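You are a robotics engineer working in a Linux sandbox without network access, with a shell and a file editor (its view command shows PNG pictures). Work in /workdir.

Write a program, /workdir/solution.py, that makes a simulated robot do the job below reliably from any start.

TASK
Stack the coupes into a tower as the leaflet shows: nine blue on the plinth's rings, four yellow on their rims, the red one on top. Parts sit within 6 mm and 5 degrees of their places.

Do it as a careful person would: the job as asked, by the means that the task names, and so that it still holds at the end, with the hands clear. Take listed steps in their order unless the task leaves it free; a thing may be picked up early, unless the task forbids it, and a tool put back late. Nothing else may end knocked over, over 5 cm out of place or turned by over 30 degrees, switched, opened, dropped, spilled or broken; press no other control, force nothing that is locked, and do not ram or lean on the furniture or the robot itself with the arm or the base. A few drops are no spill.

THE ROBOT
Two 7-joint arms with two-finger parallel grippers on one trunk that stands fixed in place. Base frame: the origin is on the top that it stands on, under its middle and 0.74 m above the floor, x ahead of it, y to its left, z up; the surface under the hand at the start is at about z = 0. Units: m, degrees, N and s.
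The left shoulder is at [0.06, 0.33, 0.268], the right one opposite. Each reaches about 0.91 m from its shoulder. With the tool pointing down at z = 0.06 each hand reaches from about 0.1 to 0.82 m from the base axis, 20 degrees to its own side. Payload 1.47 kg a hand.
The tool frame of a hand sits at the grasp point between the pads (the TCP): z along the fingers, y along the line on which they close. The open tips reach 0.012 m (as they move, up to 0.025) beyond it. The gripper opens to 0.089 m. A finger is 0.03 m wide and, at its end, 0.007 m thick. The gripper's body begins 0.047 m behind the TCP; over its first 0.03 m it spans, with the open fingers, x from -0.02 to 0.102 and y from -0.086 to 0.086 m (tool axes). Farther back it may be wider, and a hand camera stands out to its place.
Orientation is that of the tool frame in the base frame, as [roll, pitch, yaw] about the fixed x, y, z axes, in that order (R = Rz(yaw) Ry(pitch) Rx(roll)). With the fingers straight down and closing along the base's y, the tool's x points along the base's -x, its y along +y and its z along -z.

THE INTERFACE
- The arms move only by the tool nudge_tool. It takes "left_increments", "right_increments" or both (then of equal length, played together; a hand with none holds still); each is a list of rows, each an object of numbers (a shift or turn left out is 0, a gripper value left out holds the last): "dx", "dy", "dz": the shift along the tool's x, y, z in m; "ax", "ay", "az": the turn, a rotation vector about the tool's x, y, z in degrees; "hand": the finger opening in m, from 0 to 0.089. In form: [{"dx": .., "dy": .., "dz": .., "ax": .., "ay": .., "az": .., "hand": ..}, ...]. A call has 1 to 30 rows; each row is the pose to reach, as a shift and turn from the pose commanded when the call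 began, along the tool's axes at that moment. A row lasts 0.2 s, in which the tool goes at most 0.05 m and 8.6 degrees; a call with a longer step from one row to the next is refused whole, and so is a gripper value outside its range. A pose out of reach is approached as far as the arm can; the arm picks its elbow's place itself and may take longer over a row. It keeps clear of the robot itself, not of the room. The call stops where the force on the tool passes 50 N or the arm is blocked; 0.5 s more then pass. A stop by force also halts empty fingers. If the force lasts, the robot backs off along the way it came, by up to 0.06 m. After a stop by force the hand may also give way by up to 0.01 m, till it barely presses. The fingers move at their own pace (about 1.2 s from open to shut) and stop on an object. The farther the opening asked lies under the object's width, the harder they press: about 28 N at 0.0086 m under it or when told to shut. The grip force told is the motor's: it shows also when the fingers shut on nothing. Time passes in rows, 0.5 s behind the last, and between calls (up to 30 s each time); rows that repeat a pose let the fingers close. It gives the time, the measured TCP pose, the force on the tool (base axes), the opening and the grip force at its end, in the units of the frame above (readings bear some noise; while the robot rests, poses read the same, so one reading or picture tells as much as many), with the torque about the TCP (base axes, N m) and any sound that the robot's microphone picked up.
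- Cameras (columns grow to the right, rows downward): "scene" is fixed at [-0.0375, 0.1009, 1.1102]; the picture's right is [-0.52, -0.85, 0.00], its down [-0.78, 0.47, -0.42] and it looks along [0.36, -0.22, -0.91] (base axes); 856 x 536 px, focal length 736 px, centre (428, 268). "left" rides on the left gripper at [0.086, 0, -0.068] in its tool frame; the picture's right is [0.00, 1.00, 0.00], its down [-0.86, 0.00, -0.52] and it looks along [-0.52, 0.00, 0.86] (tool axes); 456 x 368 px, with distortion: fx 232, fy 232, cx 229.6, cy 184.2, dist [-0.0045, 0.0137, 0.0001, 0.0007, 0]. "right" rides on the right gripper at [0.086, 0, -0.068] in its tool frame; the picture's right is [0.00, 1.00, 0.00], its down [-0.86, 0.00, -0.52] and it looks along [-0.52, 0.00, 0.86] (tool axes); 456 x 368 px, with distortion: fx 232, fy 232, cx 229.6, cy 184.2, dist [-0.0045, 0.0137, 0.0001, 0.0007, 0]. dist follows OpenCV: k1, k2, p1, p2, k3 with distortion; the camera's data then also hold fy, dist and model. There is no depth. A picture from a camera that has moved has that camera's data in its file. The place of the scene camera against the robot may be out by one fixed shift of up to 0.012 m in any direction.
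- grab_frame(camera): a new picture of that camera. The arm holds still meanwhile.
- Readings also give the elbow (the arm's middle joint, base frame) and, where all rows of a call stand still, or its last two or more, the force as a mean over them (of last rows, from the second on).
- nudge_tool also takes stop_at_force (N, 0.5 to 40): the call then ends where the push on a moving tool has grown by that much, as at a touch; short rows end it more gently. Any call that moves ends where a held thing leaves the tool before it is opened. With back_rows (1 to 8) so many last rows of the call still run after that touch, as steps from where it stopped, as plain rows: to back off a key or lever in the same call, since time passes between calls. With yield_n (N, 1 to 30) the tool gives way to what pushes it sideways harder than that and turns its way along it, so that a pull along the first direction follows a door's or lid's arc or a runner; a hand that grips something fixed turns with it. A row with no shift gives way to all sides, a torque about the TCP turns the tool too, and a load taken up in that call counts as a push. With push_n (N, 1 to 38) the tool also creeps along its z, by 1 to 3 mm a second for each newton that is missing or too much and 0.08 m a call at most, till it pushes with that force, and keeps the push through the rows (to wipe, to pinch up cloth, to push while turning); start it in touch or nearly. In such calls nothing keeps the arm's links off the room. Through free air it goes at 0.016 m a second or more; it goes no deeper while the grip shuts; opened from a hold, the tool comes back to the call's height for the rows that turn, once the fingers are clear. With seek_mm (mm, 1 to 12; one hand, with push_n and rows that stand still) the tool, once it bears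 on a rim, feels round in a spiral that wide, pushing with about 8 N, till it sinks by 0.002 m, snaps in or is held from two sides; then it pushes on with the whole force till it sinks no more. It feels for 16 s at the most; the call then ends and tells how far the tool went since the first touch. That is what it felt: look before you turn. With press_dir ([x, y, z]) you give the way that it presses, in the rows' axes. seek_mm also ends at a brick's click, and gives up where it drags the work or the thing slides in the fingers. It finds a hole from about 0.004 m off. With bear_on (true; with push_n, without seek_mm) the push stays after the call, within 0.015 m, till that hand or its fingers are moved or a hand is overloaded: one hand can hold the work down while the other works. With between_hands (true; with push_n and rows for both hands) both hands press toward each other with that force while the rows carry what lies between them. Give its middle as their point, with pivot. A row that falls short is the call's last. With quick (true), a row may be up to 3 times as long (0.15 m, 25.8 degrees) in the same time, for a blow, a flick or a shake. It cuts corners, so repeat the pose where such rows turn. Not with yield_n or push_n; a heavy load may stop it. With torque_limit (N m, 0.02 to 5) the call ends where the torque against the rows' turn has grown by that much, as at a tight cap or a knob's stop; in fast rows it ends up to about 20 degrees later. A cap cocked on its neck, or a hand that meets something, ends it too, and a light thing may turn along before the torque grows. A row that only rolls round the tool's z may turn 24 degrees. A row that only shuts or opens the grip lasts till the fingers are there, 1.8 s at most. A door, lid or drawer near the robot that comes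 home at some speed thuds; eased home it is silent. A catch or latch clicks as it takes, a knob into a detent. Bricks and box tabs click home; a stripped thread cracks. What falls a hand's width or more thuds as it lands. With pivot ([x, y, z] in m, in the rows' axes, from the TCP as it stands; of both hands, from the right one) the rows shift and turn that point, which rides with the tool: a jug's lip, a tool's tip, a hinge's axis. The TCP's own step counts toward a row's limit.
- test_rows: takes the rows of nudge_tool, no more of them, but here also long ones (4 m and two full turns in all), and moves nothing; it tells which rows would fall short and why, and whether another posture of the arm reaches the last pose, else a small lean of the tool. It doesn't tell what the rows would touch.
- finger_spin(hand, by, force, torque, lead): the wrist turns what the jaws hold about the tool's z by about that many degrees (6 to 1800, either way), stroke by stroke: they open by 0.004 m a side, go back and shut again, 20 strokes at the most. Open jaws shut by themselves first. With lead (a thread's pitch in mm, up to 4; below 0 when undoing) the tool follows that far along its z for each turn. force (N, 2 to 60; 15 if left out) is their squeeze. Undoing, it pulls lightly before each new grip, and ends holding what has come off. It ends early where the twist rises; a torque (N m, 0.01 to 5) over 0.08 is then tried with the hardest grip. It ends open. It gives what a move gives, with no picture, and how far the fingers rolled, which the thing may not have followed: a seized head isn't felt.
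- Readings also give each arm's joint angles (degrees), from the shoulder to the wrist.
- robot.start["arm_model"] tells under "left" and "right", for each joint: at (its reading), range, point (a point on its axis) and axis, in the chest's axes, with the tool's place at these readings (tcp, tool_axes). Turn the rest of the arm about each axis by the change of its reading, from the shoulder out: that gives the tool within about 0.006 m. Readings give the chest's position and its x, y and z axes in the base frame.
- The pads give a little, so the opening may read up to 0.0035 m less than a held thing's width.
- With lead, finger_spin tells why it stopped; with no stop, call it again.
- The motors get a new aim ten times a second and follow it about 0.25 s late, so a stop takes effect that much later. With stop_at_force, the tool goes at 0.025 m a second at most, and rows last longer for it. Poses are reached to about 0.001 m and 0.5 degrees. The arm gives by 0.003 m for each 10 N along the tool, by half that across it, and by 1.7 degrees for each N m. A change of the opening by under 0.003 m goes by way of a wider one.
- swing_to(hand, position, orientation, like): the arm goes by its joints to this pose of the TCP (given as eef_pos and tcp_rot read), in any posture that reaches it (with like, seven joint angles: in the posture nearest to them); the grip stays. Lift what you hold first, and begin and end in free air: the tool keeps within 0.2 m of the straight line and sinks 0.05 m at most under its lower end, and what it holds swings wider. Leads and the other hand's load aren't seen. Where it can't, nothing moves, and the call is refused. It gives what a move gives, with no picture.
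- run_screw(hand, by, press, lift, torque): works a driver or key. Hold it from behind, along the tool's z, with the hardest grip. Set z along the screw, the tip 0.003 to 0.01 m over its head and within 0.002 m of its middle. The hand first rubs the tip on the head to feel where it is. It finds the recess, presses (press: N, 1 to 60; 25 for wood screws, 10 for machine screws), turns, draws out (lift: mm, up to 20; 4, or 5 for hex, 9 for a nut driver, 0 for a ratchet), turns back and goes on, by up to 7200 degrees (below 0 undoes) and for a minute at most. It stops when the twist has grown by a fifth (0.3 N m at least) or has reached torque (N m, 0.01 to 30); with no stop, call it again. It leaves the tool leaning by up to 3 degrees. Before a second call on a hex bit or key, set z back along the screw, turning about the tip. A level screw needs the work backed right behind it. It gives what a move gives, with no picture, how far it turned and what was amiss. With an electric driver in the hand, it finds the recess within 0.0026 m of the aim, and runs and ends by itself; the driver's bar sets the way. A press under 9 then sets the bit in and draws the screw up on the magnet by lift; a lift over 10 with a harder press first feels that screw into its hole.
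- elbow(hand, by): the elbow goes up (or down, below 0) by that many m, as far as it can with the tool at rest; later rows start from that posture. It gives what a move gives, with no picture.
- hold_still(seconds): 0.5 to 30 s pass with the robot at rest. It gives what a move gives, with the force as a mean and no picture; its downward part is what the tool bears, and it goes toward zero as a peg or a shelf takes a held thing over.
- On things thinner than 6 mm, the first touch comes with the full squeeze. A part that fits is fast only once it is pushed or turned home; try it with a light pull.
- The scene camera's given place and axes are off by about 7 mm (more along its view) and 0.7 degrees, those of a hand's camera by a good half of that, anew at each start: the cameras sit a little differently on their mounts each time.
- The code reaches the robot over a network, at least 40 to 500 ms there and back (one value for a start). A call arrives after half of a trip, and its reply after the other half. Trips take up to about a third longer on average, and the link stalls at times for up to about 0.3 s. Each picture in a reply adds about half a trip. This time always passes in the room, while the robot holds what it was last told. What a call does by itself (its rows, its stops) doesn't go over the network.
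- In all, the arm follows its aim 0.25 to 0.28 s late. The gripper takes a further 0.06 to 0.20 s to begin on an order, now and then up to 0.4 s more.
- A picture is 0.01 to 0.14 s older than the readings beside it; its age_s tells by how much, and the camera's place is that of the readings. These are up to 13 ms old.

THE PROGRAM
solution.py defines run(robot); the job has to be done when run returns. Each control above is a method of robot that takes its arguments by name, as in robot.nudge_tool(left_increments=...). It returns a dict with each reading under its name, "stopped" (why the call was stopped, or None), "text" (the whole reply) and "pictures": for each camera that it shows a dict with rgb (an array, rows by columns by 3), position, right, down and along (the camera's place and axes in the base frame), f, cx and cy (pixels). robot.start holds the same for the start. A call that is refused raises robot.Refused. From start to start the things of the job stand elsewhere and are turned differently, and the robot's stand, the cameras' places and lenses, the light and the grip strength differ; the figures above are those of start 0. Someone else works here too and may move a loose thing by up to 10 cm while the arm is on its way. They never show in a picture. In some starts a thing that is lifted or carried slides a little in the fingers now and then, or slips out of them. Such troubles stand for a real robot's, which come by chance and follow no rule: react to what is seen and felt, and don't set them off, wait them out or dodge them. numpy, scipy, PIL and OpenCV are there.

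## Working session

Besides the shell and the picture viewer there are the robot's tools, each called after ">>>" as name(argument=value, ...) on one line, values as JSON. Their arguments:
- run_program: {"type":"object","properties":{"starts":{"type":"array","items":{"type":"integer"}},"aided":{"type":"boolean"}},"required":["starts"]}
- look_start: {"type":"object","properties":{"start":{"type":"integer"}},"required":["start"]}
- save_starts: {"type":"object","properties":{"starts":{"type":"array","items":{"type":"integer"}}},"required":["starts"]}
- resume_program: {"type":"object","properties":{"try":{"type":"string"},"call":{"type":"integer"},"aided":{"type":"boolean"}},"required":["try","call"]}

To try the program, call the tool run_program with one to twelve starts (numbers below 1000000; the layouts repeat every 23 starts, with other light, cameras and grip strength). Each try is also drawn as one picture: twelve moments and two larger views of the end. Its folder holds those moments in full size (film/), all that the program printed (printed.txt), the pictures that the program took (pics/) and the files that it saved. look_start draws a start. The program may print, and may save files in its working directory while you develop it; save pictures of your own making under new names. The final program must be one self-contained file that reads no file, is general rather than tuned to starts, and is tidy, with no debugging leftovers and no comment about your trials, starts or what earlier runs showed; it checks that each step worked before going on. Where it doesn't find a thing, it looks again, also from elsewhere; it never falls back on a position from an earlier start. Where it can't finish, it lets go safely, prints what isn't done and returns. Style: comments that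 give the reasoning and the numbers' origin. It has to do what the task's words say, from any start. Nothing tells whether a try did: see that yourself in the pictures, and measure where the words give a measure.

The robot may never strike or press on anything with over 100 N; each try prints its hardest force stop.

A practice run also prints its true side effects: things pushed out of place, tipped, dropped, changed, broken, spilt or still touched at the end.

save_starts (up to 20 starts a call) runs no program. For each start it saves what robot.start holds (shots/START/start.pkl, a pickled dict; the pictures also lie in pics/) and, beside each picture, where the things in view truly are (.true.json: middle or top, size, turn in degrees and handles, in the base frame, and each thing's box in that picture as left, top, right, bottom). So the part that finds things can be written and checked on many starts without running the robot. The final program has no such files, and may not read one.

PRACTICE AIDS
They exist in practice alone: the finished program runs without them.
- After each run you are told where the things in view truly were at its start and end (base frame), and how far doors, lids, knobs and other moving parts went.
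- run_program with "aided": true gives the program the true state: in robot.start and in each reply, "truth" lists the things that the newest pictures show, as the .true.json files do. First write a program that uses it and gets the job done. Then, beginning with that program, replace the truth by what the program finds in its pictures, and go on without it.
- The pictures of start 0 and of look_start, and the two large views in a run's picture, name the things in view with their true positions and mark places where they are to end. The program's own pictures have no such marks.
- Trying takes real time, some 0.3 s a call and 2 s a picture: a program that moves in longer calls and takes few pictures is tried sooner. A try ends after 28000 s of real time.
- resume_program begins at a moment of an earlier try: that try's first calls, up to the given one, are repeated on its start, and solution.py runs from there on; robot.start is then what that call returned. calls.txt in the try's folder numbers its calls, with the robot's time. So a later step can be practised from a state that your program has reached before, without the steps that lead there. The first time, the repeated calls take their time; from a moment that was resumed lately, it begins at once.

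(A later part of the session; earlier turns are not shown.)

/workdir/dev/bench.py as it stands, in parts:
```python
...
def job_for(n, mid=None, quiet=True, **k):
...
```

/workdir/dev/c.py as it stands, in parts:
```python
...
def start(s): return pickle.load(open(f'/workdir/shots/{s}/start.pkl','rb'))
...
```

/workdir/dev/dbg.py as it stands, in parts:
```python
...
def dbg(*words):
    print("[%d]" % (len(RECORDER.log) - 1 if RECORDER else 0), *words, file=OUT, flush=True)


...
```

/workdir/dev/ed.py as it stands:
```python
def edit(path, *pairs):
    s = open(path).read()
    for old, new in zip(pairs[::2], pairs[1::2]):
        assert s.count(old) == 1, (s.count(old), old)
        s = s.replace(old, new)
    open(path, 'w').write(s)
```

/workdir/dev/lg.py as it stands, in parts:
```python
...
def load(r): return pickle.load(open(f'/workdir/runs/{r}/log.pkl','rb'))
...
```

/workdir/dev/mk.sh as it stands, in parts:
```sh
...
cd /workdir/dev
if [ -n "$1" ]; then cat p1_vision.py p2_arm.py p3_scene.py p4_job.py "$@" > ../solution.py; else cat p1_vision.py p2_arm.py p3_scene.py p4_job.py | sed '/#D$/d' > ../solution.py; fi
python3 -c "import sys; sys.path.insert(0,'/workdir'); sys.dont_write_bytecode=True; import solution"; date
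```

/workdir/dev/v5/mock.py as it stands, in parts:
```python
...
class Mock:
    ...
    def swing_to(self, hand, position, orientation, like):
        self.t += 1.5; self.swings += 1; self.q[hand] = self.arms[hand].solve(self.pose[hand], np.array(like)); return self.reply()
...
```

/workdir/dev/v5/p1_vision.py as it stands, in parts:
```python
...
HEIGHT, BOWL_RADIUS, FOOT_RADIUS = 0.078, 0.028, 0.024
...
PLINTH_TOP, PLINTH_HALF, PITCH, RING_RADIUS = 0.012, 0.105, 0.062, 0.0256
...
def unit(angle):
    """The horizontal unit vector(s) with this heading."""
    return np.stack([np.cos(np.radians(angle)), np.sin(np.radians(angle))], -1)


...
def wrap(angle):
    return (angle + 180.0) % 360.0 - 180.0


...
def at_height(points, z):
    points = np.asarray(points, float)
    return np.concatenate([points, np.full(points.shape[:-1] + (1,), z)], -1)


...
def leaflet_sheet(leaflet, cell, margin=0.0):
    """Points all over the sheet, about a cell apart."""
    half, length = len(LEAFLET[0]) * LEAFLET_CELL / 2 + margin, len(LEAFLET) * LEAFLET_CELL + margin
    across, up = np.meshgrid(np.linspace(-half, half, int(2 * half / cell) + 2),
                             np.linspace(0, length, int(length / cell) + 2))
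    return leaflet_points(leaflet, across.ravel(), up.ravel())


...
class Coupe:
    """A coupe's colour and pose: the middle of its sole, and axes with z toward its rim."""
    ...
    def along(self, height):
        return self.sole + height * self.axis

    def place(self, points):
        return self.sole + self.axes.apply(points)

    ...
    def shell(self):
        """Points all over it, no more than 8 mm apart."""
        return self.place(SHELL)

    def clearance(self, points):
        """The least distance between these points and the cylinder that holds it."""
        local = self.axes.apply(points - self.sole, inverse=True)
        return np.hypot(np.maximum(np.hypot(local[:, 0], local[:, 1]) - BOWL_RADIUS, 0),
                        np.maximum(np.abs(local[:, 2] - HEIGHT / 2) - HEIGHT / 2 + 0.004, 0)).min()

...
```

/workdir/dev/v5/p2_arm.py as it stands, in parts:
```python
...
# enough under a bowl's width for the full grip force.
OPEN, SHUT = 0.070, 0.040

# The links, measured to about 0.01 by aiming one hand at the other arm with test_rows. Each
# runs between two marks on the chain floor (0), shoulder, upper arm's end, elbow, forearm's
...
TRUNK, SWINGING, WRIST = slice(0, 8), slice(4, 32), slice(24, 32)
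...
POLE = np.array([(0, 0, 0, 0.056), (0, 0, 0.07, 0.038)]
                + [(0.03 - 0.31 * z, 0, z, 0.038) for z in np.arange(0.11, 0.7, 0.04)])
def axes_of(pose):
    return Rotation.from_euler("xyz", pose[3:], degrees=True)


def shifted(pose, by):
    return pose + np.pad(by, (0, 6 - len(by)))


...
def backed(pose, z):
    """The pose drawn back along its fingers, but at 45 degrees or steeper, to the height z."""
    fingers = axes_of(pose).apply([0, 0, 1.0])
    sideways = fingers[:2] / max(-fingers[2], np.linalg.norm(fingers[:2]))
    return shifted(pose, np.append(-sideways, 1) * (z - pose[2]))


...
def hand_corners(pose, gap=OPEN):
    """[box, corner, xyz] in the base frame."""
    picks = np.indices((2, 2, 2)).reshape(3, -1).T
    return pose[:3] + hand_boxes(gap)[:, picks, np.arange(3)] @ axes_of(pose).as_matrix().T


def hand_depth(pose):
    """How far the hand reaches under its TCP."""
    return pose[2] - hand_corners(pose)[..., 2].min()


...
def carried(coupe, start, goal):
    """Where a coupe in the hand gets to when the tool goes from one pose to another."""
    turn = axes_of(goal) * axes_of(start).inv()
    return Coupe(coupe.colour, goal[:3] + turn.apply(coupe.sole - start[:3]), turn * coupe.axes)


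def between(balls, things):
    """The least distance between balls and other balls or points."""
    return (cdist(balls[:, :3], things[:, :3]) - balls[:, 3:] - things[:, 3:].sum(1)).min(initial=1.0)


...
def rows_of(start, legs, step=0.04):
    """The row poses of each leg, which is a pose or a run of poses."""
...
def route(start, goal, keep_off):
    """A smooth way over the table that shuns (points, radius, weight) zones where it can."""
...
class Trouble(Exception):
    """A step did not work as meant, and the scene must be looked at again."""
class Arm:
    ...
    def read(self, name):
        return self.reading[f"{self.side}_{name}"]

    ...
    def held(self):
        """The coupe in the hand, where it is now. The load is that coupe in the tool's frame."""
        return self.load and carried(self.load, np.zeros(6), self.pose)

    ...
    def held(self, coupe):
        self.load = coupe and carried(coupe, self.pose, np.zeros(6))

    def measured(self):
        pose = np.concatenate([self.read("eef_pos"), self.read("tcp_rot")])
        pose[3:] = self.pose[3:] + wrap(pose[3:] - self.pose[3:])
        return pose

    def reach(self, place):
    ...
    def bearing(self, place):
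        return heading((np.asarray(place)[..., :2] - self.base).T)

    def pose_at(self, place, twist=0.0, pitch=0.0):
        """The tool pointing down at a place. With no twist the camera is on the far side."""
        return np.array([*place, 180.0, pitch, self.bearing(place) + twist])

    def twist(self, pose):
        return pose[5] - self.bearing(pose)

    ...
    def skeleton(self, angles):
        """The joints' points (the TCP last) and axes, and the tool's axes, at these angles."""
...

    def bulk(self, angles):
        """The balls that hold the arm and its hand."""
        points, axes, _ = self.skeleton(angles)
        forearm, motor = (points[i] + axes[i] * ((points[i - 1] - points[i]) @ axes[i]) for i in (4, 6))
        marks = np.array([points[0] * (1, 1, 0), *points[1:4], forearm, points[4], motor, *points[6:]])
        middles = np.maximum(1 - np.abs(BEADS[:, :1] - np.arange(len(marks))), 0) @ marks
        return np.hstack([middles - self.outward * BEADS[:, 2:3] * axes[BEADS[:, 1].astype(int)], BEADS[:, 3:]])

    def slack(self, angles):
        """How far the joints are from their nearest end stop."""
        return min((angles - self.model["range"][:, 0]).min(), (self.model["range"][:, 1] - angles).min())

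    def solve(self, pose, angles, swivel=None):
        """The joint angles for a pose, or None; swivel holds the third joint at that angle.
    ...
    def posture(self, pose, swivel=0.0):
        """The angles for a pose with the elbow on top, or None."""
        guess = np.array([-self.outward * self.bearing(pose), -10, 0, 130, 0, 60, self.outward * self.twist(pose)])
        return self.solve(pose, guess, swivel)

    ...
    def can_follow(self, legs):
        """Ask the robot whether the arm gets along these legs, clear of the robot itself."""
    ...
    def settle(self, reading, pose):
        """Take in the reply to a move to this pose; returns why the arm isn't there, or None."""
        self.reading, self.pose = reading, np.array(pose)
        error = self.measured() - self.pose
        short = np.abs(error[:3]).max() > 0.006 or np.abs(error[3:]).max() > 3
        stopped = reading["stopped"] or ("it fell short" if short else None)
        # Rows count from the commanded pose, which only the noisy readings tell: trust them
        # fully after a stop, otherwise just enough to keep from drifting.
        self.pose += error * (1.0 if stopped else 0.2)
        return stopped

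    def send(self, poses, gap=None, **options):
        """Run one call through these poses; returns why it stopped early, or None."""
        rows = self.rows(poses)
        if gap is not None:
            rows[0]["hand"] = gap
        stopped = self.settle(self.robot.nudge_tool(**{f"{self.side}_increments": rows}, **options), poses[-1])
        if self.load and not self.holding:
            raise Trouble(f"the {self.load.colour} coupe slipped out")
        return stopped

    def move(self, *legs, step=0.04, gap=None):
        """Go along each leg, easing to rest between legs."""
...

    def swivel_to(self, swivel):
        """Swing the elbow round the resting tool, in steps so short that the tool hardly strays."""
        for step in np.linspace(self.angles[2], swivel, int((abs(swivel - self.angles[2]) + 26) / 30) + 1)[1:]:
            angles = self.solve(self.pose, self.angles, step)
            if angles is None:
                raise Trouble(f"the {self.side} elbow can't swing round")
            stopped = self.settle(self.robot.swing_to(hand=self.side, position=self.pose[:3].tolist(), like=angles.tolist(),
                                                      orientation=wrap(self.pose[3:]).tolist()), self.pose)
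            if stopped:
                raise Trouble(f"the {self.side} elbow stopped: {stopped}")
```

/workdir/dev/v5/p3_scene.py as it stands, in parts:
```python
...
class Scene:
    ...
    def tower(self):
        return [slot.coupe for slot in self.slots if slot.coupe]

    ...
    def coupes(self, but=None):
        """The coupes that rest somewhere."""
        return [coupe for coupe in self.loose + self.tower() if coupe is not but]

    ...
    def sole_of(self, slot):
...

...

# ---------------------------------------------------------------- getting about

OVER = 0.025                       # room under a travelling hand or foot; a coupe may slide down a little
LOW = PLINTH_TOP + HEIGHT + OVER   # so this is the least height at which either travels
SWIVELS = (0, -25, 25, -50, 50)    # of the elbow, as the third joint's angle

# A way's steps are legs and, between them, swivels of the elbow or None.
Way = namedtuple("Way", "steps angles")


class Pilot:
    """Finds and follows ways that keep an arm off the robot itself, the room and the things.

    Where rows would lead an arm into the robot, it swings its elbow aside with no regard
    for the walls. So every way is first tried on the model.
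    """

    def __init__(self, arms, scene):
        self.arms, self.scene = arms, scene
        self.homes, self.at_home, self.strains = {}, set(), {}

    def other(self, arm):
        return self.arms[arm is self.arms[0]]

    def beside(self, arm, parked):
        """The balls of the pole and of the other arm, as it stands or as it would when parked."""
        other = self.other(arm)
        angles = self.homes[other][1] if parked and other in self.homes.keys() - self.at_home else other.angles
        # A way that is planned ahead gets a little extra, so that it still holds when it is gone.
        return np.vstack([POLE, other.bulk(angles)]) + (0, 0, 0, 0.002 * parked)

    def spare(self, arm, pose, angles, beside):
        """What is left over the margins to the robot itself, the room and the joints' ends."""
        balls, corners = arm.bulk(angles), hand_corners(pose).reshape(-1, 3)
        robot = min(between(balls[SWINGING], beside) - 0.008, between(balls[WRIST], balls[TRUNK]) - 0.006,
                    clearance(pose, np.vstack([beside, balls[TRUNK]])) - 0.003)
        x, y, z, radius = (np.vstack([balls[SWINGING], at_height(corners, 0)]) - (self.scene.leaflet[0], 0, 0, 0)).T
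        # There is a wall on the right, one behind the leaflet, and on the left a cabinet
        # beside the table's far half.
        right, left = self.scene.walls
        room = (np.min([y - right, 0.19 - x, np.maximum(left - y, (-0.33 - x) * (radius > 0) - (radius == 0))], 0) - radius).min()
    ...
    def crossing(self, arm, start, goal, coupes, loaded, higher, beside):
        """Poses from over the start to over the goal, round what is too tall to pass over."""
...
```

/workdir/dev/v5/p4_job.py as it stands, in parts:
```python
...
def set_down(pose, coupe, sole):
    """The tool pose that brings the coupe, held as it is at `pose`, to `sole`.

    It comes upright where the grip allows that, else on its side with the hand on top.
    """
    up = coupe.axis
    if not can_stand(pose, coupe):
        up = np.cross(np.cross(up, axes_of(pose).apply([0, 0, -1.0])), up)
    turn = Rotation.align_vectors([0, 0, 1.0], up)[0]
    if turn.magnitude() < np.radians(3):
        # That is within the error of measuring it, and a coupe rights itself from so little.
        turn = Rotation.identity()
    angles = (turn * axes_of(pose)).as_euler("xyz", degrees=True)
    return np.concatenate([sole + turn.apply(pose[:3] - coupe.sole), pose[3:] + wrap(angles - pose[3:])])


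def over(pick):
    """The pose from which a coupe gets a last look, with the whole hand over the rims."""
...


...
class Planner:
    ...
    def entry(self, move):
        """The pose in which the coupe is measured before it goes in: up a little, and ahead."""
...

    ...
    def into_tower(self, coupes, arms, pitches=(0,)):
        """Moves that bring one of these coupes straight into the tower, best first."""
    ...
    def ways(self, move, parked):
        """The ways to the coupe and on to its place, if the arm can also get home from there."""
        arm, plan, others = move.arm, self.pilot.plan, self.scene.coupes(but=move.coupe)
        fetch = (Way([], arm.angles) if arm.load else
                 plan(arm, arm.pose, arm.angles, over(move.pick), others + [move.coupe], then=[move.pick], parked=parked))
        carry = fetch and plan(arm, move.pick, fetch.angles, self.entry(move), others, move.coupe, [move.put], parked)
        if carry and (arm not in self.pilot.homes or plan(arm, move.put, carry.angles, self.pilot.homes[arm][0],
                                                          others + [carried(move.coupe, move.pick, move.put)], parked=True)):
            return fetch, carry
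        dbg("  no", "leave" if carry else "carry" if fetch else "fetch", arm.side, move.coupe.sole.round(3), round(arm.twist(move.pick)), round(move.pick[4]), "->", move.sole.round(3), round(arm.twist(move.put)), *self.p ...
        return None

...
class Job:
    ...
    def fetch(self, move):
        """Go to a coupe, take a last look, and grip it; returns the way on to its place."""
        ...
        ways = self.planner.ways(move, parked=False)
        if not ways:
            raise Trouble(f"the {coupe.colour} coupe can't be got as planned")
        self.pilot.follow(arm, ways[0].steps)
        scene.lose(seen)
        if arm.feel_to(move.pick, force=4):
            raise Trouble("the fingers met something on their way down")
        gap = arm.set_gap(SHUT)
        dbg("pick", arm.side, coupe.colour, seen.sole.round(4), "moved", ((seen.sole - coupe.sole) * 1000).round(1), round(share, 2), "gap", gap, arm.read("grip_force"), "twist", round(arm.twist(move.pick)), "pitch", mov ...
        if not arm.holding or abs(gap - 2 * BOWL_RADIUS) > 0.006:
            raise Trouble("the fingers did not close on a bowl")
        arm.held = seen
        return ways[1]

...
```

```bash
cd /workdir/dev; head -20 /tmp/mock/f/f19.txt | cut -c1-220; echo; grep -h "TEST_ROWS" /workdir/runs/01[4678]*/dbg.txt | cut -c1-250 | head; grep -c "" /workdir/runs/018*/dbg.txt; grep -h -B3 -A3 "TROUBLE" /workdir/runs/018_start16[17]/dbg.txt | cut -c1-200
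```

```text
FUZZ 37 {'seed': 19, 'slips': {7: 'lie', 18: 'lie'}, 'knocks': {}, 'moves': [11, 4], 'jitter': 1}
[0] room: leaflet [ 0.522 -0.088  0.   ] walls [-0.716  0.524] 0.81
[0] cal scene 24 [ 0.3388 -0.1031 13.0567  0.0108]
[0] cal left 202 [ 0.338  -0.103  12.9997  0.0119]
[0] home left [  0.36   0.38   0.36 180.     0.    10.  ] [ 28.24 -39.23 -25.   125.3  -15.51  91.16  18.06]
[0] home right [  0.29  -0.61   0.36 180.     0.   -50.  ] [ 34.08 -51.49 -50.   114.17 -37.75 101.77  38.55]
[5]    TEST_ROWS: would fall short: joint at [   0.54   -0.33    0.22  180.      0.   -176.04]
Trouble: the right arm would fall short.
[5] TROUBLE the right arm would fall short [   0.39    -0.041    0.337  180.       0.    -180.   ] [   0.549   -0.33     0.216  180.       0.    -180.   ] 
[7] cal scene 20 [ 0.3388 -0.1031 13.0147  0.0107]
[10] cal left 139 [ 0.338  -0.103  12.9954  0.0119]
[11] cal scene 26 [ 0.3388 -0.1032 13.0077  0.0109]
[12]    TEST_ROWS: would fall short: joint at [   0.55   -0.33    0.24  180.      0.   -180.  ]
Trouble: the right arm would fall short.
[12] TROUBLE the right arm would fall short [  0.42    0.22    0.36  180.      0.    -16.981] [   0.549   -0.33     0.216  180.       0.    -180.   ] 
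[14] cal scene 21 [ 0.3388 -0.1031 13.0421  0.0108]
[15] cal left 138 [ 0.338  -0.103  12.9968  0.0119]
[16] cal scene 25 [ 0.3387 -0.1031 13.0405  0.0109]
[17]    TEST_ROWS: would fall short: joint at [   0.55   -0.33    0.24  180.      0.   -180.  ]
Trouble: the right arm would fall short.

/workdir/runs/018_start141/dbg.txt:175
/workdir/runs/018_start153/dbg.txt:163
/workdir/runs/018_start160/dbg.txt:183
/workdir/runs/018_start161/dbg.txt:196
/workdir/runs/018_start162/dbg.txt:189
/workdir/runs/018_start166/dbg.txt:155
/workdir/runs/018_start167/dbg.txt:160
/workdir/runs/018_start169/dbg.txt:158
/workdir/runs/018_start172/dbg.txt:157
/workdir/runs/018_start173/dbg.txt:1072
/workdir/runs/018_start179/dbg.txt:158
/workdir/runs/018_start180/dbg.txt:1051
[293]   no leave left [0.441 0.129 0.   ] -30 20 -> [ 0.443 -0.136  0.012] 92 [ 0.047 -0.015  0.036  0.154] [  0.5    0.01   0.29 180.    14.97  27.8 ]
[299] pick left blue [0.4413 0.1292 0.    ] moved [ 0.4 -0.2  0. ] 1.0 gap 0.0551 24.9 twist 105 pitch -20.0 swivels [None, None, None] [None, None, None]
[303]   held [0.2 2.  5.7] tilt 1.9 0.84 gap 0.0551
[303] TROUBLE there is no room for the coupe as it is held now [  0.461  -0.12    0.111 179.94  -19.96   42.376] 
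[306]   held [-0.4 -0.6  0.7] tilt 1.7 0.83 gap 0.0551
[310]   held [ 0.1  0.3 -1.5] tilt 1.0 0.88 gap 0.0551
[312]   down True [-0.2  0.   5.9]
--
[72] blue at [-1.0, 1.0]: off by [-0.8  0.9 -0. ] mm 0.93 right 126.7 [0.1601 0.1965 0.012 ]
[80] pick right blue [ 0.2347 -0.0831  0.    ] moved [ 1.7 -1.6  0. ] 0.98 gap 0.0541 27.9 twist -119 pitch 0.0 swivels [None, None, None] [0, None, None]
[85]   held [ 0.4 -1.3  1.3] tilt 0.9 0.88 gap 0.0541
[86] TROUBLE the coupe met something on its way in [  0.23    0.193   0.094 180.      0.    -42.2  ] 
[89]   held [ 1.3  1.7 -9.4] tilt 2.3 0.91 gap 0.0541
[93]   held [ 0.7 -0.3 -1.8] tilt 1.2 0.87 gap 0.0541
[96]   down True [-1.1 -0.2 -0. ]
```

```bash
cd /workdir/dev; sed -n 1,200p p1_vision.py
```

```text
"""Stack fourteen coupes into the leaflet's tower: 3 x 3 blue, 2 x 2 yellow, one red.

The plinth's rings calibrate the hand cameras, which then find the coupes. Each coupe is
gripped round its bowl from above, measured in the hand, set down by touch and looked at
again. Lengths are in m, angles in degrees, and places in the base frame.
"""
import copy
from collections import namedtuple
from contextlib import suppress
from itertools import chain, islice, product

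import cv2
import numpy as np
from scipy import ndimage
from scipy.optimize import least_squares
from scipy.sparse import coo_matrix
from scipy.sparse.csgraph import dijkstra
from scipy.spatial import KDTree
from scipy.spatial.distance import cdist
from scipy.spatial.transform import Rotation

# ---------------------------------------------------------------- the things' measures

# A coupe as circles (radius, height over its sole), fitted to the edge of its colour in
# calibrated pictures. That edge lies up to 1 mm inside the true one.
HEIGHT, BOWL_RADIUS, FOOT_RADIUS = 0.078, 0.028, 0.024
BOWL = ((0.0278, HEIGHT), (0.0268, 0.064), (0.0250, 0.056), (0.0205, 0.049), (0.0105, 0.041))
FOOT = ((0.0235, 0.0), (0.0233, 0.0025))
STEM = ((0.004, 0.003), (0.004, 0.041))

# The plinth: a square slate with 3 x 3 gold rings, measured in calibrated pictures.
PLINTH_TOP, PLINTH_HALF, PITCH, RING_RADIUS = 0.012, 0.105, 0.062, 0.0256
RINGS = np.array([(i, j) for i in (-1, 0, 1) for j in (-1, 0, 1)], float)

# The table's half width. The leaflet stands within 0.06 of its middle.
TABLE_HALF = 0.63

# The leaflet leans back at 60 degrees. Its print, in 2 cm cells from dark (#) to white (.),
# serves to find it: it is an obstacle, and the coupes drawn on it must not count.
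LEAFLET_SLOPE, LEAFLET_CELL = 60.0, 0.02
LEAFLET = (
    ".+++++++++...........",
    "...++..++............",
    "......++.....+.......",
    ".........++......+...",
    "..+#+...+###+...++...",
    ".+####+.+###....+++..",
    ".+###+..+++++..++++..",
    "....+....+++....++...",
    ".....................",
    "..........+....+++++.",
    ".........+++..+#####.",
    "...+.....##++.+#####.",
    "...++...+###+.+#####.",
    "..+++...+###+.+#####.",
    "..........+....+++++.",
)

# Weights of white-balanced R, G, B that sum to zero, so that any grey gives 0, and that
# give 0 or less for the two other colours. Over the pixel's brightness, a coupe gives 0.12
# to 0.4 and the room less than 0.04.
CHROMA = {"blue": (-0.5, -0.5, 1.0), "yellow": (0.0, 1.0, -1.0), "red": (1.0, -1.5, 0.5)}
TINT_NONE, TINT_FULL = 0.04, 0.10


def unit(angle):
    """The horizontal unit vector(s) with this heading."""
    return np.stack([np.cos(np.radians(angle)), np.sin(np.radians(angle))], -1)


def heading(vector):
    return np.degrees(np.arctan2(vector[1], vector[0]))


def wrap(angle):
    return (angle + 180.0) % 360.0 - 180.0


def turned(points, angle):
    """Plane points turned about the origin."""
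    return np.asarray(points) @ np.array([unit(angle), unit(angle + 90.0)])


def at_height(points, z):
    points = np.asarray(points, float)
    return np.concatenate([points, np.full(points.shape[:-1] + (1,), z)], -1)


def circles(profile, count):
    around = unit(np.arange(count) * 360.0 / count)
    return np.concatenate([at_height(radius * around, z) for radius, z in profile])


def disc_kernel(radius, cell):
    reach = int(radius / cell)
    y, x = np.mgrid[-reach:reach + 1, -reach:reach + 1] * cell
    kernel = (np.hypot(x, y) <= radius).astype(np.float32)
    return kernel / kernel.sum()


def table_grid(cell):
    """Points [row, column, xy] over all of the table that the arms can reach."""
    return np.stack(np.meshgrid(np.arange(-0.16, 0.80, cell), np.arange(-0.86, 0.86, cell),
                                indexing="ij"), -1)


# ---------------------------------------------------------------- pictures

def white_of(rgb):
    """A camera's colour cast: the median of its brighter greys, which the table dominates."""
    pixels = rgb.reshape(-1, 3).astype(np.float32)
    top = pixels.max(1)
    greys = pixels[(top - pixels.min(1) < 0.4 * top) & (top < 250)]
    return np.median(greys[greys.sum(1) >= np.percentile(greys.sum(1), 60)], 0)


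class View:
    """A white-balanced picture, its camera's geometry, and the robot as balls (x, y, z, radius)."""

    def __init__(self, camera, picture, white, mount, robot):
        self.camera, self.robot = camera, robot
        self.given = (np.array(picture["position"], float),
                      np.array([picture[axis] for axis in ("right", "down", "along")], float))
        self.focal = np.array([picture["f"], picture.get("fy", picture["f"])])
        self.centre = np.array([picture["cx"], picture["cy"]])
        self.dist = np.array(picture.get("dist", np.zeros(5)), float)
        rgb = picture["rgb"].astype(np.float32) / white
        self.grey = rgb.mean(2)
        self.chroma = {colour: rgb @ np.float32(weights) for colour, weights in CHROMA.items()}
        # The 0.25 keeps the grain of black things from counting as colour.
        self.tint = {colour: np.clip((chroma / (3 * self.grey + 0.25) - TINT_NONE)
                                     / (TINT_FULL - TINT_NONE), 0, 1)
                     for colour, chroma in self.chroma.items()}
        self.clear = np.ones(self.grey.shape, np.float32)
        self.remount(mount)

    def remount(self, mount):
        """Correct the given pose by a shift and a rotation vector in the camera's axes."""
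        position, axes = self.given
        self.position = position + mount[:3] @ axes
        self.axes = Rotation.from_rotvec(mount[3:]).as_matrix() @ axes

    def project(self, points):
        q = (points - self.position) @ self.axes.T
        depth = np.maximum(q[..., 2], 1e-3)
        x, y = (np.clip(q[..., i] / depth, -3, 3) for i in (0, 1))
        k1, k2, p1, p2, k3 = self.dist
        r2 = x * x + y * y
        radial = 1 + r2 * (k1 + r2 * (k2 + r2 * k3))
        bent = np.stack([x * radial + 2 * p1 * x * y + p2 * (r2 + 2 * x * x),
                         y * radial + 2 * p2 * x * y + p1 * (r2 + 2 * y * y)], -1)
        return bent * self.focal + self.centre

    def on_plane(self, pixels, z):
        """Where the rays through these pixels meet the level plane at z."""
        flat = cv2.undistortPoints(((pixels - self.centre) / self.focal).reshape(-1, 1, 2),
                                   np.eye(3), self.dist).reshape(-1, 2)
        rays = at_height(flat, 1.0) @ self.axes
        return (self.position + rays * ((z - self.position[2]) / rays[:, 2:]))[:, :2]

    @staticmethod
    def sample(image, pixels):
        return ndimage.map_coordinates(image, [pixels[..., 1], pixels[..., 0]], order=1)

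    def shows(self, points):
        """Which points are in the picture, not masked and not behind the robot."""
        rays, balls, radii = points - self.position, self.robot[:, :3] - self.position, self.robot[:, 3] + 0.015
        outside = np.linalg.norm(balls, axis=1) > radii
        lengths, dots = (rays ** 2).sum(-1, keepdims=True), rays @ balls.T
        nearest = np.clip(dots / lengths, 0, 1)
        hidden = (balls ** 2).sum(1) - 2 * nearest * dots + nearest ** 2 * lengths < radii ** 2
        return (self.sample(self.clear, self.project(points)) > 0.99) & ~(hidden & outside).any(-1)

    def silhouette(self, parts):
        """The pixels covered by convex parts, each given by its corner points."""
        mask = np.zeros(self.grey.shape, np.uint8)
        for part in parts:
            part = part[(part - self.position) @ self.axes[2] > 0.005]
            if len(part) < 3:
                continue
            hull = cv2.convexHull(np.round(self.project(part) * 4).astype(np.int32))
            cv2.fillConvexPoly(mask, hull, 1, shift=2)
        return mask > 0

    def without(self, parts):
        """A copy in which nothing is read where these parts are seen."""
        view = copy.copy(self)
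        view.clear = self.clear * ~self.silhouette(parts)
        return view


# ---------------------------------------------------------------- plinth and calibration
# A plinth is [x, y, heading, z] of its middle ring.

def on_plinth(plinth, cells):
    return plinth[:2] + turned(PITCH * np.asarray(cells), plinth[2])


def search_plinth(view):
    """The plinth that best fits nine bright rings on dark ground in one view."""
```

```bash
cd /workdir/dev; cat > d4.py <<'E'
import sys, time, numpy as np, bench as B
S = B.S
j, m = B.job_for(12); P = j.planner; sc = j.scene; arm = j.arms[0]
print(P.front, sc.plinth); P.front = np.array([1., -1])
for s in sc.slots:
    if s.level == 0 and s.cell[1] >= 0: s.coupe = S.Coupe('blue', sc.sole_of(s))
c = S.Coupe('blue', (0.29, -0.02, 0)); sc.loose = [c]
class W(S.Pilot):
    def __setattr__(self, k, v):
        if k == 'why': print('    why', *v)
        object.__setattr__(self, k, v)
j.pilot.__class__ = W
mv = next(P.into_tower([c], [arm])); print(mv.pick, mv.put)
for h in (0, 0.07): print(j.pilot.crossing(arm, mv.pick, P.entry(mv), sc.tower(), True, h, j.pilot.beside(arm, True))[::3].round(2))
print(bool(P.ways(mv, True)))
E
python3 d4.py
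```

```text
[1. 1.] [ 0.295 -0.2    0.     0.012]
[  0.2927456   -0.02417872   0.072      180.           0.         -56.69329037] [  0.23653553  -0.26553553   0.084      180.           0.         -45.        ]
[[  0.29  -0.02   0.19 180.     0.   -56.69]
 [  0.34  -0.02   0.19 180.     0.   -49.78]
 [  0.39  -0.04   0.19 180.     0.   -42.67]
 [  0.45  -0.09   0.19 180.     0.   -38.13]
 [  0.47  -0.14   0.19 180.     0.   -37.62]
 [  0.47  -0.19   0.19 180.     0.   -38.03]
 [  0.46  -0.24   0.19 180.     0.   -38.71]
 [  0.42  -0.29   0.19 180.     0.   -40.76]
 [  0.35  -0.31   0.19 180.     0.   -43.1 ]
 [  0.28  -0.29   0.19 180.     0.   -44.48]]
[[  0.29  -0.02   0.26 180.     0.   -56.69]
 [  0.34  -0.02   0.26 180.     0.   -49.78]
 [  0.39  -0.04   0.26 180.     0.   -42.67]
 [  0.45  -0.09   0.26 180.     0.   -38.13]
 [  0.47  -0.14   0.26 180.     0.   -37.62]
 [  0.47  -0.19   0.26 180.     0.   -38.03]
 [  0.46  -0.24   0.26 180.     0.   -38.71]
 [  0.42  -0.29   0.26 180.     0.   -40.76]
 [  0.35  -0.31   0.26 180.     0.   -43.1 ]
 [  0.28  -0.29   0.26 180.     0.   -44.48]]
    why reach [  0.42  -0.28   0.19 180.     0.   -40.5 ]
    why reach [  0.42  -0.28   0.19 180.     0.   -40.5 ]
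    why reach [  0.42  -0.28   0.19 180.     0.   -40.5 ]
    why reach [  0.42  -0.28   0.19 180.     0.   -40.5 ]
    why [ 0.047 -0.002  0.044  0.208] [  0.29  -0.02   0.19 180.     0.   -56.69]
    why reach [  0.42  -0.28   0.19 180.     0.   -40.5 ]
    why reach [  0.47  -0.22   0.26 180.     0.   -38.46]
    why reach [  0.47  -0.22   0.26 180.     0.   -38.46]
    why [ 0.047 -0.004  0.094  0.276] [  0.29  -0.02   0.26 180.     0.   -56.69]
    why reach [  0.47  -0.22   0.26 180.     0.   -38.46]
    why [ 0.047 -0.     0.104  0.276] [  0.29  -0.02   0.26 180.     0.   -56.69]
    why reach [  0.47  -0.22   0.26 180.     0.   -38.46]
    why reach [  0.47  -0.19   0.34 180.     0.   -38.03]
    why reach [  0.47  -0.19   0.34 180.     0.   -38.03]
    why [ 0.047 -0.003  0.114  0.353] [  0.29  -0.02   0.34 180.     0.   -56.69]
    why reach [  0.47  -0.19   0.34 180.     0.   -38.03]
    why [ 0.047 -0.007  0.104  0.354] [  0.29  -0.02   0.34 180.     0.   -56.69]
    why reach [  0.47  -0.19   0.34 180.     0.   -38.03]
False
```

```bash
cd /workdir/dev; cat ed.py; python3 - <<'E'
src = open('p3_scene.py').read()
head = src[:src.index('# ---------------------------------------------------------------- getting about')]
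new = '''# ---------------------------------------------------------------- getting about

OVER = 0.025                       # room under a travelling hand or foot; a coupe may slide down a little
LOW = PLINTH_TOP + HEIGHT + OVER   # so this is the least height at which either travels
SWIVELS = (0, -25, 25, -50, 50)    # of the elbow, as the third joint's angle
LEVERS = np.radians((0.55, 0.6, 0.45, 0.55, 0.3, 0.3, 0.12))   # how far a degree of each joint takes the hand

# A way's steps are legs for rows and, between them, swivels of the elbow (or None) and swings.
Way = namedtuple("Way", "steps angles")
Swing = namedtuple("Swing", "pose angles")


class Scout:
    """Tries ways on an arm's model, among the rest of the robot, the room and some coupes.

    Where rows would lead an arm into the robot, it swings its elbow aside with no regard
    for the walls. So every way is tried here first.
    """

    chance = np.random.default_rng(0)

    def __init__(self, arm, scene, beside, coupes=(), load=None):
        self.arm, self.scene, self.beside, self.coupes, self.load = arm, scene, beside, coupes, load
        self.points = scene.points(coupes)

    def spare(self, pose, angles):
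        """What is left over the arm's margins to the robot itself, the room, the joints' ends and the things."""
        balls, corners = self.arm.bulk(angles), hand_corners(pose).reshape(-1, 3)
        robot = min(between(balls[SWINGING], self.beside) - 0.008, between(balls[WRIST], balls[TRUNK]) - 0.006,
                    clearance(pose, np.vstack([self.beside, balls[TRUNK]])) - 0.003)
        x, y, z, radius = np.vstack([balls[SWINGING], at_height(corners, 0)]).T
        # There is a wall on the right, one behind the leaflet, and on the left a cabinet
        # beside the table's far half.
        (right, left), x = self.scene.walls, x - self.scene.leaflet[0]
        room = (np.min([y - right, 0.19 - x, np.maximum(left - y, (-0.33 - x) * (radius > 0) - (radius == 0))], 0) - radius).min()
        # With the third joint past 72 degrees the elbow is about to flip over to the outside.
        joints = min(self.arm.slack(angles) - 4, 72 - abs(angles[2]))
        return np.array([robot, min(room, (z - radius).min() * 10 - 0.02), joints / 500,
                         between(balls[SWINGING], self.points[::7]) - 0.015])

    def room(self, pose):
        """The least distance between the things and the hand or its load."""
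        return min(clearance(pose, self.points), carried(self.load, ORIGIN, pose).clearance(self.points) if self.load else 1.0)

    def clear(self, start, legs):
        """Whether hand and load get along these legs, no nearer to the things than 1 mm or than they start."""
        least = min(self.room(start), 0.001)
        return all(self.room(pose) >= least for run in rows_of(start, legs) for pose in run)

    def course(self, pose, angles, legs, swivel=None, give=0.0):
        """The angles after a swivel, if any, and some legs; None if the arm has no room."""
        stations = [] if swivel is None else [(pose, angle) for angle in np.linspace(angles[2], swivel, 6)[1:]]
        stations += [(row, None) for run in rows_of(pose, legs) for row in run]
        # A way out of a tight spot may be as tight as the spot, but not get tight again.
        least = np.minimum(self.spare(pose, angles) - 0.003, 0)
        for pose, angle in stations:
            angles = self.arm.solve(pose, angles, angle)
            if angles is None or ((left := self.spare(pose, angles)) < least - give).any():
                Scout.why = ("reach" if angles is None else left.round(3), pose.round(2))  #D
                return None
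            least = np.clip(left - 0.006, least, 0)
        return angles

    # ------------------------------------------------------------ up, across and down, by rows

    def crossing(self, start, goal, higher):
        """Poses from over the start to over the goal, round what is too tall to pass over."""
        arm = self.arm
        under = max(hand_depth(start), hand_depth(goal), (HEIGHT - 0.006) * bool(self.load))
        floor = max(LOW + under, min(start[2], goal[2])) + higher

        def height(place):
            """Each end's own height holds till hand and load are clear of what stands there."""
            return max(floor, *(end[2] - max(np.linalg.norm(place[:2] - end[:2]) - 0.18, 0) for end in (start, goal)))

        first, last = backed(start, height(start)), backed(goal, height(goal))
        sheet = leaflet_sheet(self.scene.leaflet, 0.04)
        tops = np.array([coupe.along(HEIGHT) for coupe in self.coupes]).reshape(-1, 3)
        # With its hand down an arm reaches from 0.22 to 0.68, and the hand sweeps 0.11 round its TCP.
        zones = [([arm.base], 0.30, 60), (arm.base + 0.8 * unit(np.arange(0, 360, 3)), 0.16, 200), (self.beside, 0.25, 60),
                 (sheet[sheet[:, 2] > floor - under - OVER], 0.08, 200), (sheet[sheet[:, 2] > floor], 0.14, 200),
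                 (tops[tops[:, 2] + 0.01 > floor - under], 0.15, 200)]
        if self.load:
            # Should the load slip, it had better not land on another coupe.
            zones += [(tops, 0.09, 4), (tops[tops[:, 2] > HEIGHT + 0.005], 0.11, 10)]
        places = route(first, last, zones)
        share = np.append(0, np.cumsum(np.linalg.norm(np.diff(places, axis=0), axis=1) + 1e-9))
        share /= share[-1]
        poses = first + share[:, None] * (last - first)
        poses[1:-1, :3] = np.reshape([(*place, height(place)) for place in places[1:-1]], (-1, 3))
        # The wrist's own twist changes evenly, so it never passes its end stop.
        poses[:, 5] = arm.bearing(poses) + arm.twist(first) + share * (arm.twist(last) - arm.twist(first))
        return poses

    def by_rows(self, start, angles, legs, higher):
        """A way from a pose to the first of these legs that lets the others follow, or None."""
        across, way = self.crossing(start, legs[0], higher), Way([], angles)
        if not (self.clear(start, [across[0]]) and self.clear(across[0], [across, *legs])):
            Scout.why = ("things",)  #D
            return None
        for pose, part in ((start, [across[0]]), (across[0], [across]), (across[-1], legs)):
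            # Rows leave the elbow a little further out each time round; the tool strays
            # some millimetres while that is undone.
            swivels = [None, *SWIVELS] if abs(way.angles[2]) < 40 else [0, None, *SWIVELS[1:]]
            for swivel in swivels if self.room(pose) > 0.02 else [None]:
                if (after := self.course(pose, way.angles, part, swivel)) is not None:
                    way = Way(way.steps + [swivel, part[0]], after)
                    break
            else:
                return None
        return way

    # ------------------------------------------------------------ out of tight spots, by the joints

    def airy(self, angles, least):
        """Whether a swing, which is less exact than rows, may pass through these angles."""
        pose = self.arm.pose_of(angles)
        lowest = min(pose[2] - hand_depth(pose), carried(self.load, ORIGIN, pose).shell()[:, 2].min() if self.load else 1.0)
        return (0.04 < lowest < 0.4 and axes_of(pose).apply([0, 0, 1.0])[2] < -0.25
                and (self.spare(pose, angles) >= least).all() and self.room(pose) > 0.03)

    def toward(self, angles, target, least, steps=None):
        """The angles that a swing toward a target gets to, in so many steps of 0.02 at most."""
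        for step in np.linspace(angles, target, int(np.linalg.norm((target - angles) * LEVERS) / 0.02) + 2)[1:][:steps]:
            if not self.airy(step, least):
                break
            angles = step
        return angles

    def link(self, first, lasts, least):
        """Angles that lead from the first to one of the lasts in straight swings, or None.

        A tree grows from each end, in turn toward random angles and toward the other tree.
        """
        trees, ends = ([[first]], [[last] for last in lasts]), np.vstack([first, *lasts])
        for count in range(150):
            target, order = self.chance.uniform(ends.min(0) - 40, ends.max(0) + 40) if count else first, (-1) ** count
            for tree, steps in zip(trees[::order], (8, None)):
                path = tree[np.linalg.norm(([path[-1] for path in tree] - target) * LEVERS, axis=1).argmin()]
                target = self.toward(path[-1], target, least, steps)
                tree.append(path + [target])
            if (trees[0][-1][-1] == trees[1][-1][-1]).all():
                path, short = trees[0][-1] + trees[1][-1][::-1], [first]
                while len(path) > 1:
                    # Each corner that can be cut, is.
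                    path = path[next((i for i in range(len(path) - 1, 1, -1)
                                      if (self.toward(path[0], path[i], least) == path[i]).all()), 1):]
                    short.append(path[0])
                return short
        Scout.why = ("no link",)  #D
        return None

    def by_joints(self, start, angles, legs):
        """The same as by_rows, but with swings between the free air over the two ends."""
        least = np.minimum(self.spare(start, angles) - 0.003, 0)
        firsts, lasts = ([backed(end, end[2] + lift) for lift in (0, 0.04, 0.08, 0.12)] for end in (start, legs[0]))
        first = next((Swing(pose, after) for pose in firsts if self.clear(start, [pose])
                      and (after := self.course(start, angles, [pose])) is not None and self.airy(after, least)), None)
        ends = {}
        for pose, swivel in product([pose for pose in lasts if first and self.clear(pose, legs)], SWIVELS):
            if (swivel not in ends and (last := self.arm.posture(pose, swivel)) is not None and self.airy(last, 0)
                    and (after := self.course(pose, last, legs)) is not None):
                ends[swivel] = (Swing(pose, last), after)
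        if not ends: Scout.why = ("no first" if not first else "no last", *Scout.why)  #D
        path = ends and self.link(first.angles, [last.angles for last, _ in ends.values()], least)
        if not path:
            return None
        last, after = next(end for end in ends.values() if (end[0].angles == path[-1]).all())
        swings = [first]
        for one, two in zip(path, path[1:]):
            # In swings of 30 degrees a joint, the tool keeps near the line that was tried.
            for step in np.linspace(one, two, int(np.abs(two - one).max() / 30) + 2)[1:]:
                swings.append(Swing(continued(self.arm.pose_of(step), swings[-1].pose), step))
        return Way([first.pose, *swings[1:-1], last, legs[0]], after)


class Pilot:
    """Takes the arms about, one at a time, with the other one parked."""

    def __init__(self, arms, scene):
        self.arms, self.scene = arms, scene
        self.homes, self.at_home, self.strains = {}, set(), {}
        self.balky = None   # an arm for which the robot found its rows out of reach

    def other(self, arm):
        return self.arms[arm is self.arms[0]]

    def scout(self, arm, coupes=(), load=None, parked=False):
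        """A scout with the other arm as it stands, or as it would when parked."""
        other = self.other(arm)
        angles = self.homes[other].angles if parked and other in self.homes.keys() - self.at_home else other.angles
        # A way that is planned ahead gets a little extra, so that it still holds when it is gone.
        return Scout(arm, self.scene, np.vstack([POLE, other.bulk(angles)]) + (0, 0, 0, 0.002 * parked), coupes, load)

    def strain(self, arm, pose):
        """A cost for holding a pose: 0 if that is easy, infinite if the arm can't."""
        key = (arm.side, *pose.round(3))
        if key not in self.strains:
            self.strains[key], scout = np.inf, self.scout(arm, parked=True)
            for swivel in SWIVELS:
                angles = arm.posture(pose, swivel)
                if angles is None and swivel == 0:
                    break
                if angles is not None and (spare := scout.spare(pose, angles)).min() > 0:
                    self.strains[key] = np.maximum(1 - spare / 0.03, 0).sum() + abs(swivel) / 50
                    break
        return self.strains[key]

    def find_homes(self):
        """Give each arm the resting pose and angles that leave the most room round the plinth."""
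        self.strains.clear()
        for arm in self.arms:
            options, scout = [], Scout(arm, self.scene, POLE)
            for angle, reach, swivel in product(range(-20, 101, 10), (0.30, 0.36, 0.42), SWIVELS):
                pose = arm.pose_at(at_height(arm.base + reach * unit(angle * arm.outward), 0.36))
                angles = arm.posture(pose, swivel)
                if angles is not None and scout.spare(pose, angles).min() > 0.015:
                    balls = arm.bulk(angles)
                    gaps = np.linalg.norm(balls[:, :2] - self.scene.plinth[:2], axis=1) - balls[:, 3]
                    options.append((np.exp(-gaps / 0.1).sum() * (1 + abs(swivel) / 150), Swing(pose, angles)))
            if options:
                self.homes[arm] = min(options, key=lambda option: option[0])[1]
                dbg("home", arm.side, *(v.round(2) for v in self.homes[arm]))  #D
                if np.linalg.norm(self.homes[arm].pose[:3] - arm.pose[:3]) > 0.01:
                    self.at_home.discard(arm)

    def plan(self, arm, start, angles, legs, coupes, load=None, parked=False):
        """A way from a pose, past these coupes, to the first of some legs that lets the others follow; or None."""
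        scout = self.scout(arm, coupes, load and carried(load, start, ORIGIN), parked)
        for higher in () if arm is self.balky else (0, 0.07, 0.15):
            if way := scout.by_rows(start, angles, legs, higher):
                return way
        return scout.by_joints(start, angles, legs)

    def passable(self, arm, legs):
        """Whether the arm and its load get along these legs, which differ a little from a planned way."""
        scout = self.scout(arm, self.scene.coupes(), arm.load)
        return scout.clear(arm.pose, legs) and scout.course(arm.pose, arm.angles, legs, give=0.004) is not None

    def follow(self, arm, steps):
        """Go along a way's steps, with legs that follow each other in one move."""
        self.at_home.discard(arm)
        self.balky, legs = None, []
        if any(isinstance(step, Swing) for step in steps): dbg("  DETOUR", arm.side, sum(isinstance(step, Swing) for step in steps), bool(arm.load))  #D
        for step in [*(step for step in steps if step is not None), None]:
            if isinstance(step, np.ndarray):
                if np.abs((step - (np.vstack(legs)[-1] if legs else arm.pose)) / (1, 1, 1, 500, 500, 500)).max() > 0.001:
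                    legs.append(step)
                continue
            if legs and not arm.can_follow(legs):
                self.balky = arm
                raise Trouble(f"the {arm.side} arm would fall short")
            arm.move(*legs, step=0.04 if arm.load else 0.048, gap=None if arm.load else OPEN)
            legs = []
            if isinstance(step, Swing):
                arm.swing(*step)
            elif step is not None:
                arm.swivel_to(step)

    def travel(self, arm, pose):
        """Take the hand to a pose if there is a way; returns whether there was."""
        if way := self.plan(arm, arm.pose, arm.angles, [pose], self.scene.coupes(), arm.held):
            self.follow(arm, way.steps)
        else: dbg("   no way", arm.side, pose.round(2), *Scout.why)  #D
        return bool(way)

    def park(self, arm):
        """Take an arm home, if there is a way; returns whether it is there."""
        if arm in self.homes and arm not in self.at_home and self.travel(arm, self.homes[arm].pose):
            swivel = self.homes[arm].angles[2]
            if self.scout(arm).course(arm.pose, arm.angles, [], swivel) is not None:
                arm.swivel_to(swivel)
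            self.at_home.add(arm)
        return arm in self.at_home

    def make_way_for(self, arm):
        """Park the other arm; if this one is in its way, this one goes home first."""
        if not self.park(self.other(arm)) and self.park(arm):
            self.park(self.other(arm))

    def go(self, arm, pose):
        """Take the hand to a pose with the other arm out of the way, if it can get there."""
        if self.strain(arm, pose) == np.inf:
            return False
        self.make_way_for(arm)
        return self.travel(arm, pose)
'''
open('p3_scene.py', 'w').write(head + new)
from ed import edit
edit('p2_arm.py', '''def shifted(pose, by):''', '''def continued(pose, before):
    """The same pose, with its angles within half a turn of those before."""
    return np.append(pose[:3], before[3:] + wrap(pose[3:] - before[3:]))


def shifted(pose, by):''',
'''OPEN, SHUT = 0.070, 0.040
''', '''OPEN, SHUT = 0.070, 0.040
ORIGIN = np.zeros(6)
''',
'carried(self.load, np.zeros(6), self.pose)', 'carried(self.load, ORIGIN, self.pose)',
'carried(coupe, self.pose, np.zeros(6))', 'carried(coupe, self.pose, ORIGIN)',
'''        pose = np.concatenate([self.read("eef_pos"), self.read("tcp_rot")])
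        pose[3:] = self.pose[3:] + wrap(pose[3:] - self.pose[3:])
        return pose
''', '''        return continued(np.append(self.read("eef_pos"), self.read("tcp_rot")), self.pose)
''',
'''    def bulk(self, angles):''', '''    def pose_of(self, angles):
        points, _, tool = self.skeleton(angles)
        return np.append(points[-1], Rotation.from_matrix(tool).as_euler("xyz", degrees=True))

    def bulk(self, angles):''',
'''        self.pose += error * (1.0 if stopped else 0.2)
        return stopped
''', '''        self.pose += error * (1.0 if stopped else 0.2)
        return stopped

    def check_load(self):
        if self.load and not self.holding:
            raise Trouble(f"the {self.load.colour} coupe slipped out")
''',
'''        if self.load and not self.holding:
            raise Trouble(f"the {self.load.colour} coupe slipped out")
        return stopped
''', '''        self.check_load()
        return stopped
''',
'''    def swivel_to(self, swivel):''', '''    def swing(self, pose, angles):
        """Go by the joints to a pose, in about these angles."""
        stopped = self.settle(self.robot.swing_to(hand=self.side, position=pose[:3].tolist(), like=angles.tolist(),
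                                                  orientation=wrap(pose[3:]).tolist()), pose)
        self.check_load()
        if stopped:
            raise Trouble(f"the {self.side} arm stopped: {stopped}")

    def swivel_to(self, swivel):''',
'''            stopped = self.settle(self.robot.swing_to(hand=self.side, position=self.pose[:3].tolist(), like=angles.tolist(),
                                                      orientation=wrap(self.pose[3:]).tolist()), self.pose)
            if stopped:
                raise Trouble(f"the {self.side} elbow stopped: {stopped}")
''', '''            self.swing(self.pose, angles)
''')
edit('p4_job.py',
'''    angles = (turn * axes_of(pose)).as_euler("xyz", degrees=True)
    return np.concatenate([sole + turn.apply(pose[:3] - coupe.sole), pose[3:] + wrap(angles - pose[3:])])
''', '''    return continued(np.append(sole + turn.apply(pose[:3] - coupe.sole), (turn * axes_of(pose)).as_euler("xyz", degrees=True)), pose)
''',
'''                 plan(arm, arm.pose, arm.angles, over(move.pick), others + [move.coupe], then=[move.pick], parked=parked))
        carry = fetch and plan(arm, move.pick, fetch.angles, self.entry(move), others, move.coupe, [move.put], parked)
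        if carry and (arm not in self.pilot.homes or plan(arm, move.put, carry.angles, self.pilot.homes[arm][0],
''', '''                 plan(arm, arm.pose, arm.angles, [over(move.pick), move.pick], others + [move.coupe], parked=parked))
        carry = fetch and plan(arm, move.pick, fetch.angles, [self.entry(move), move.put], others, move.coupe, parked)
        if carry and (arm not in self.pilot.homes or plan(arm, move.put, carry.angles, [self.pilot.homes[arm].pose],
''', '*self.pilot.why)', '*Scout.why)',
', "swivels", ways[0].steps[::2], ways[1].steps[::2])', ')')
E
sed -i 's/^class Scout:/class Scout:/' p3_scene.py; echo '
Scout.why = ()' >> dbg.py; ./mk.sh dbg.py; grep -n "def clearance" -A14 p1_vision.py
```

```text
def edit(path, *pairs):
    s = open(path).read()
    for old, new in zip(pairs[::2], pairs[1::2]):
        assert s.count(old) == 1, (s.count(old), old)
        s = s.replace(old, new)
    open(path, 'w').write(s)
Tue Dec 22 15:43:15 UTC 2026
405:    def clearance(self, points):
406-        """The least distance between these points and the cylinder that holds it."""
407-        local = self.axes.apply(points - self.sole, inverse=True)
408-        return np.hypot(np.maximum(np.hypot(local[:, 0], local[:, 1]) - BOWL_RADIUS, 0),
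409-                        np.maximum(np.abs(local[:, 2] - HEIGHT / 2) - HEIGHT / 2 + 0.004, 0)).min()
410-
411-    def moved(self, change):
412-        """Shifted by change[:3], and tipped about its own x and y through its bowl's middle."""
413-        axes = self.axes * Rotation.from_rotvec([change[3], change[4], 0], degrees=True)
414-        pivot = HEIGHT - 0.01
415-        return Coupe(self.colour, self.along(pivot) + change[:3] - axes.apply([0, 0, pivot]), axes)
416-
417-
418-def bodies(coupes, margin=0.0):
419-    """The convex parts of all these coupes."""
```

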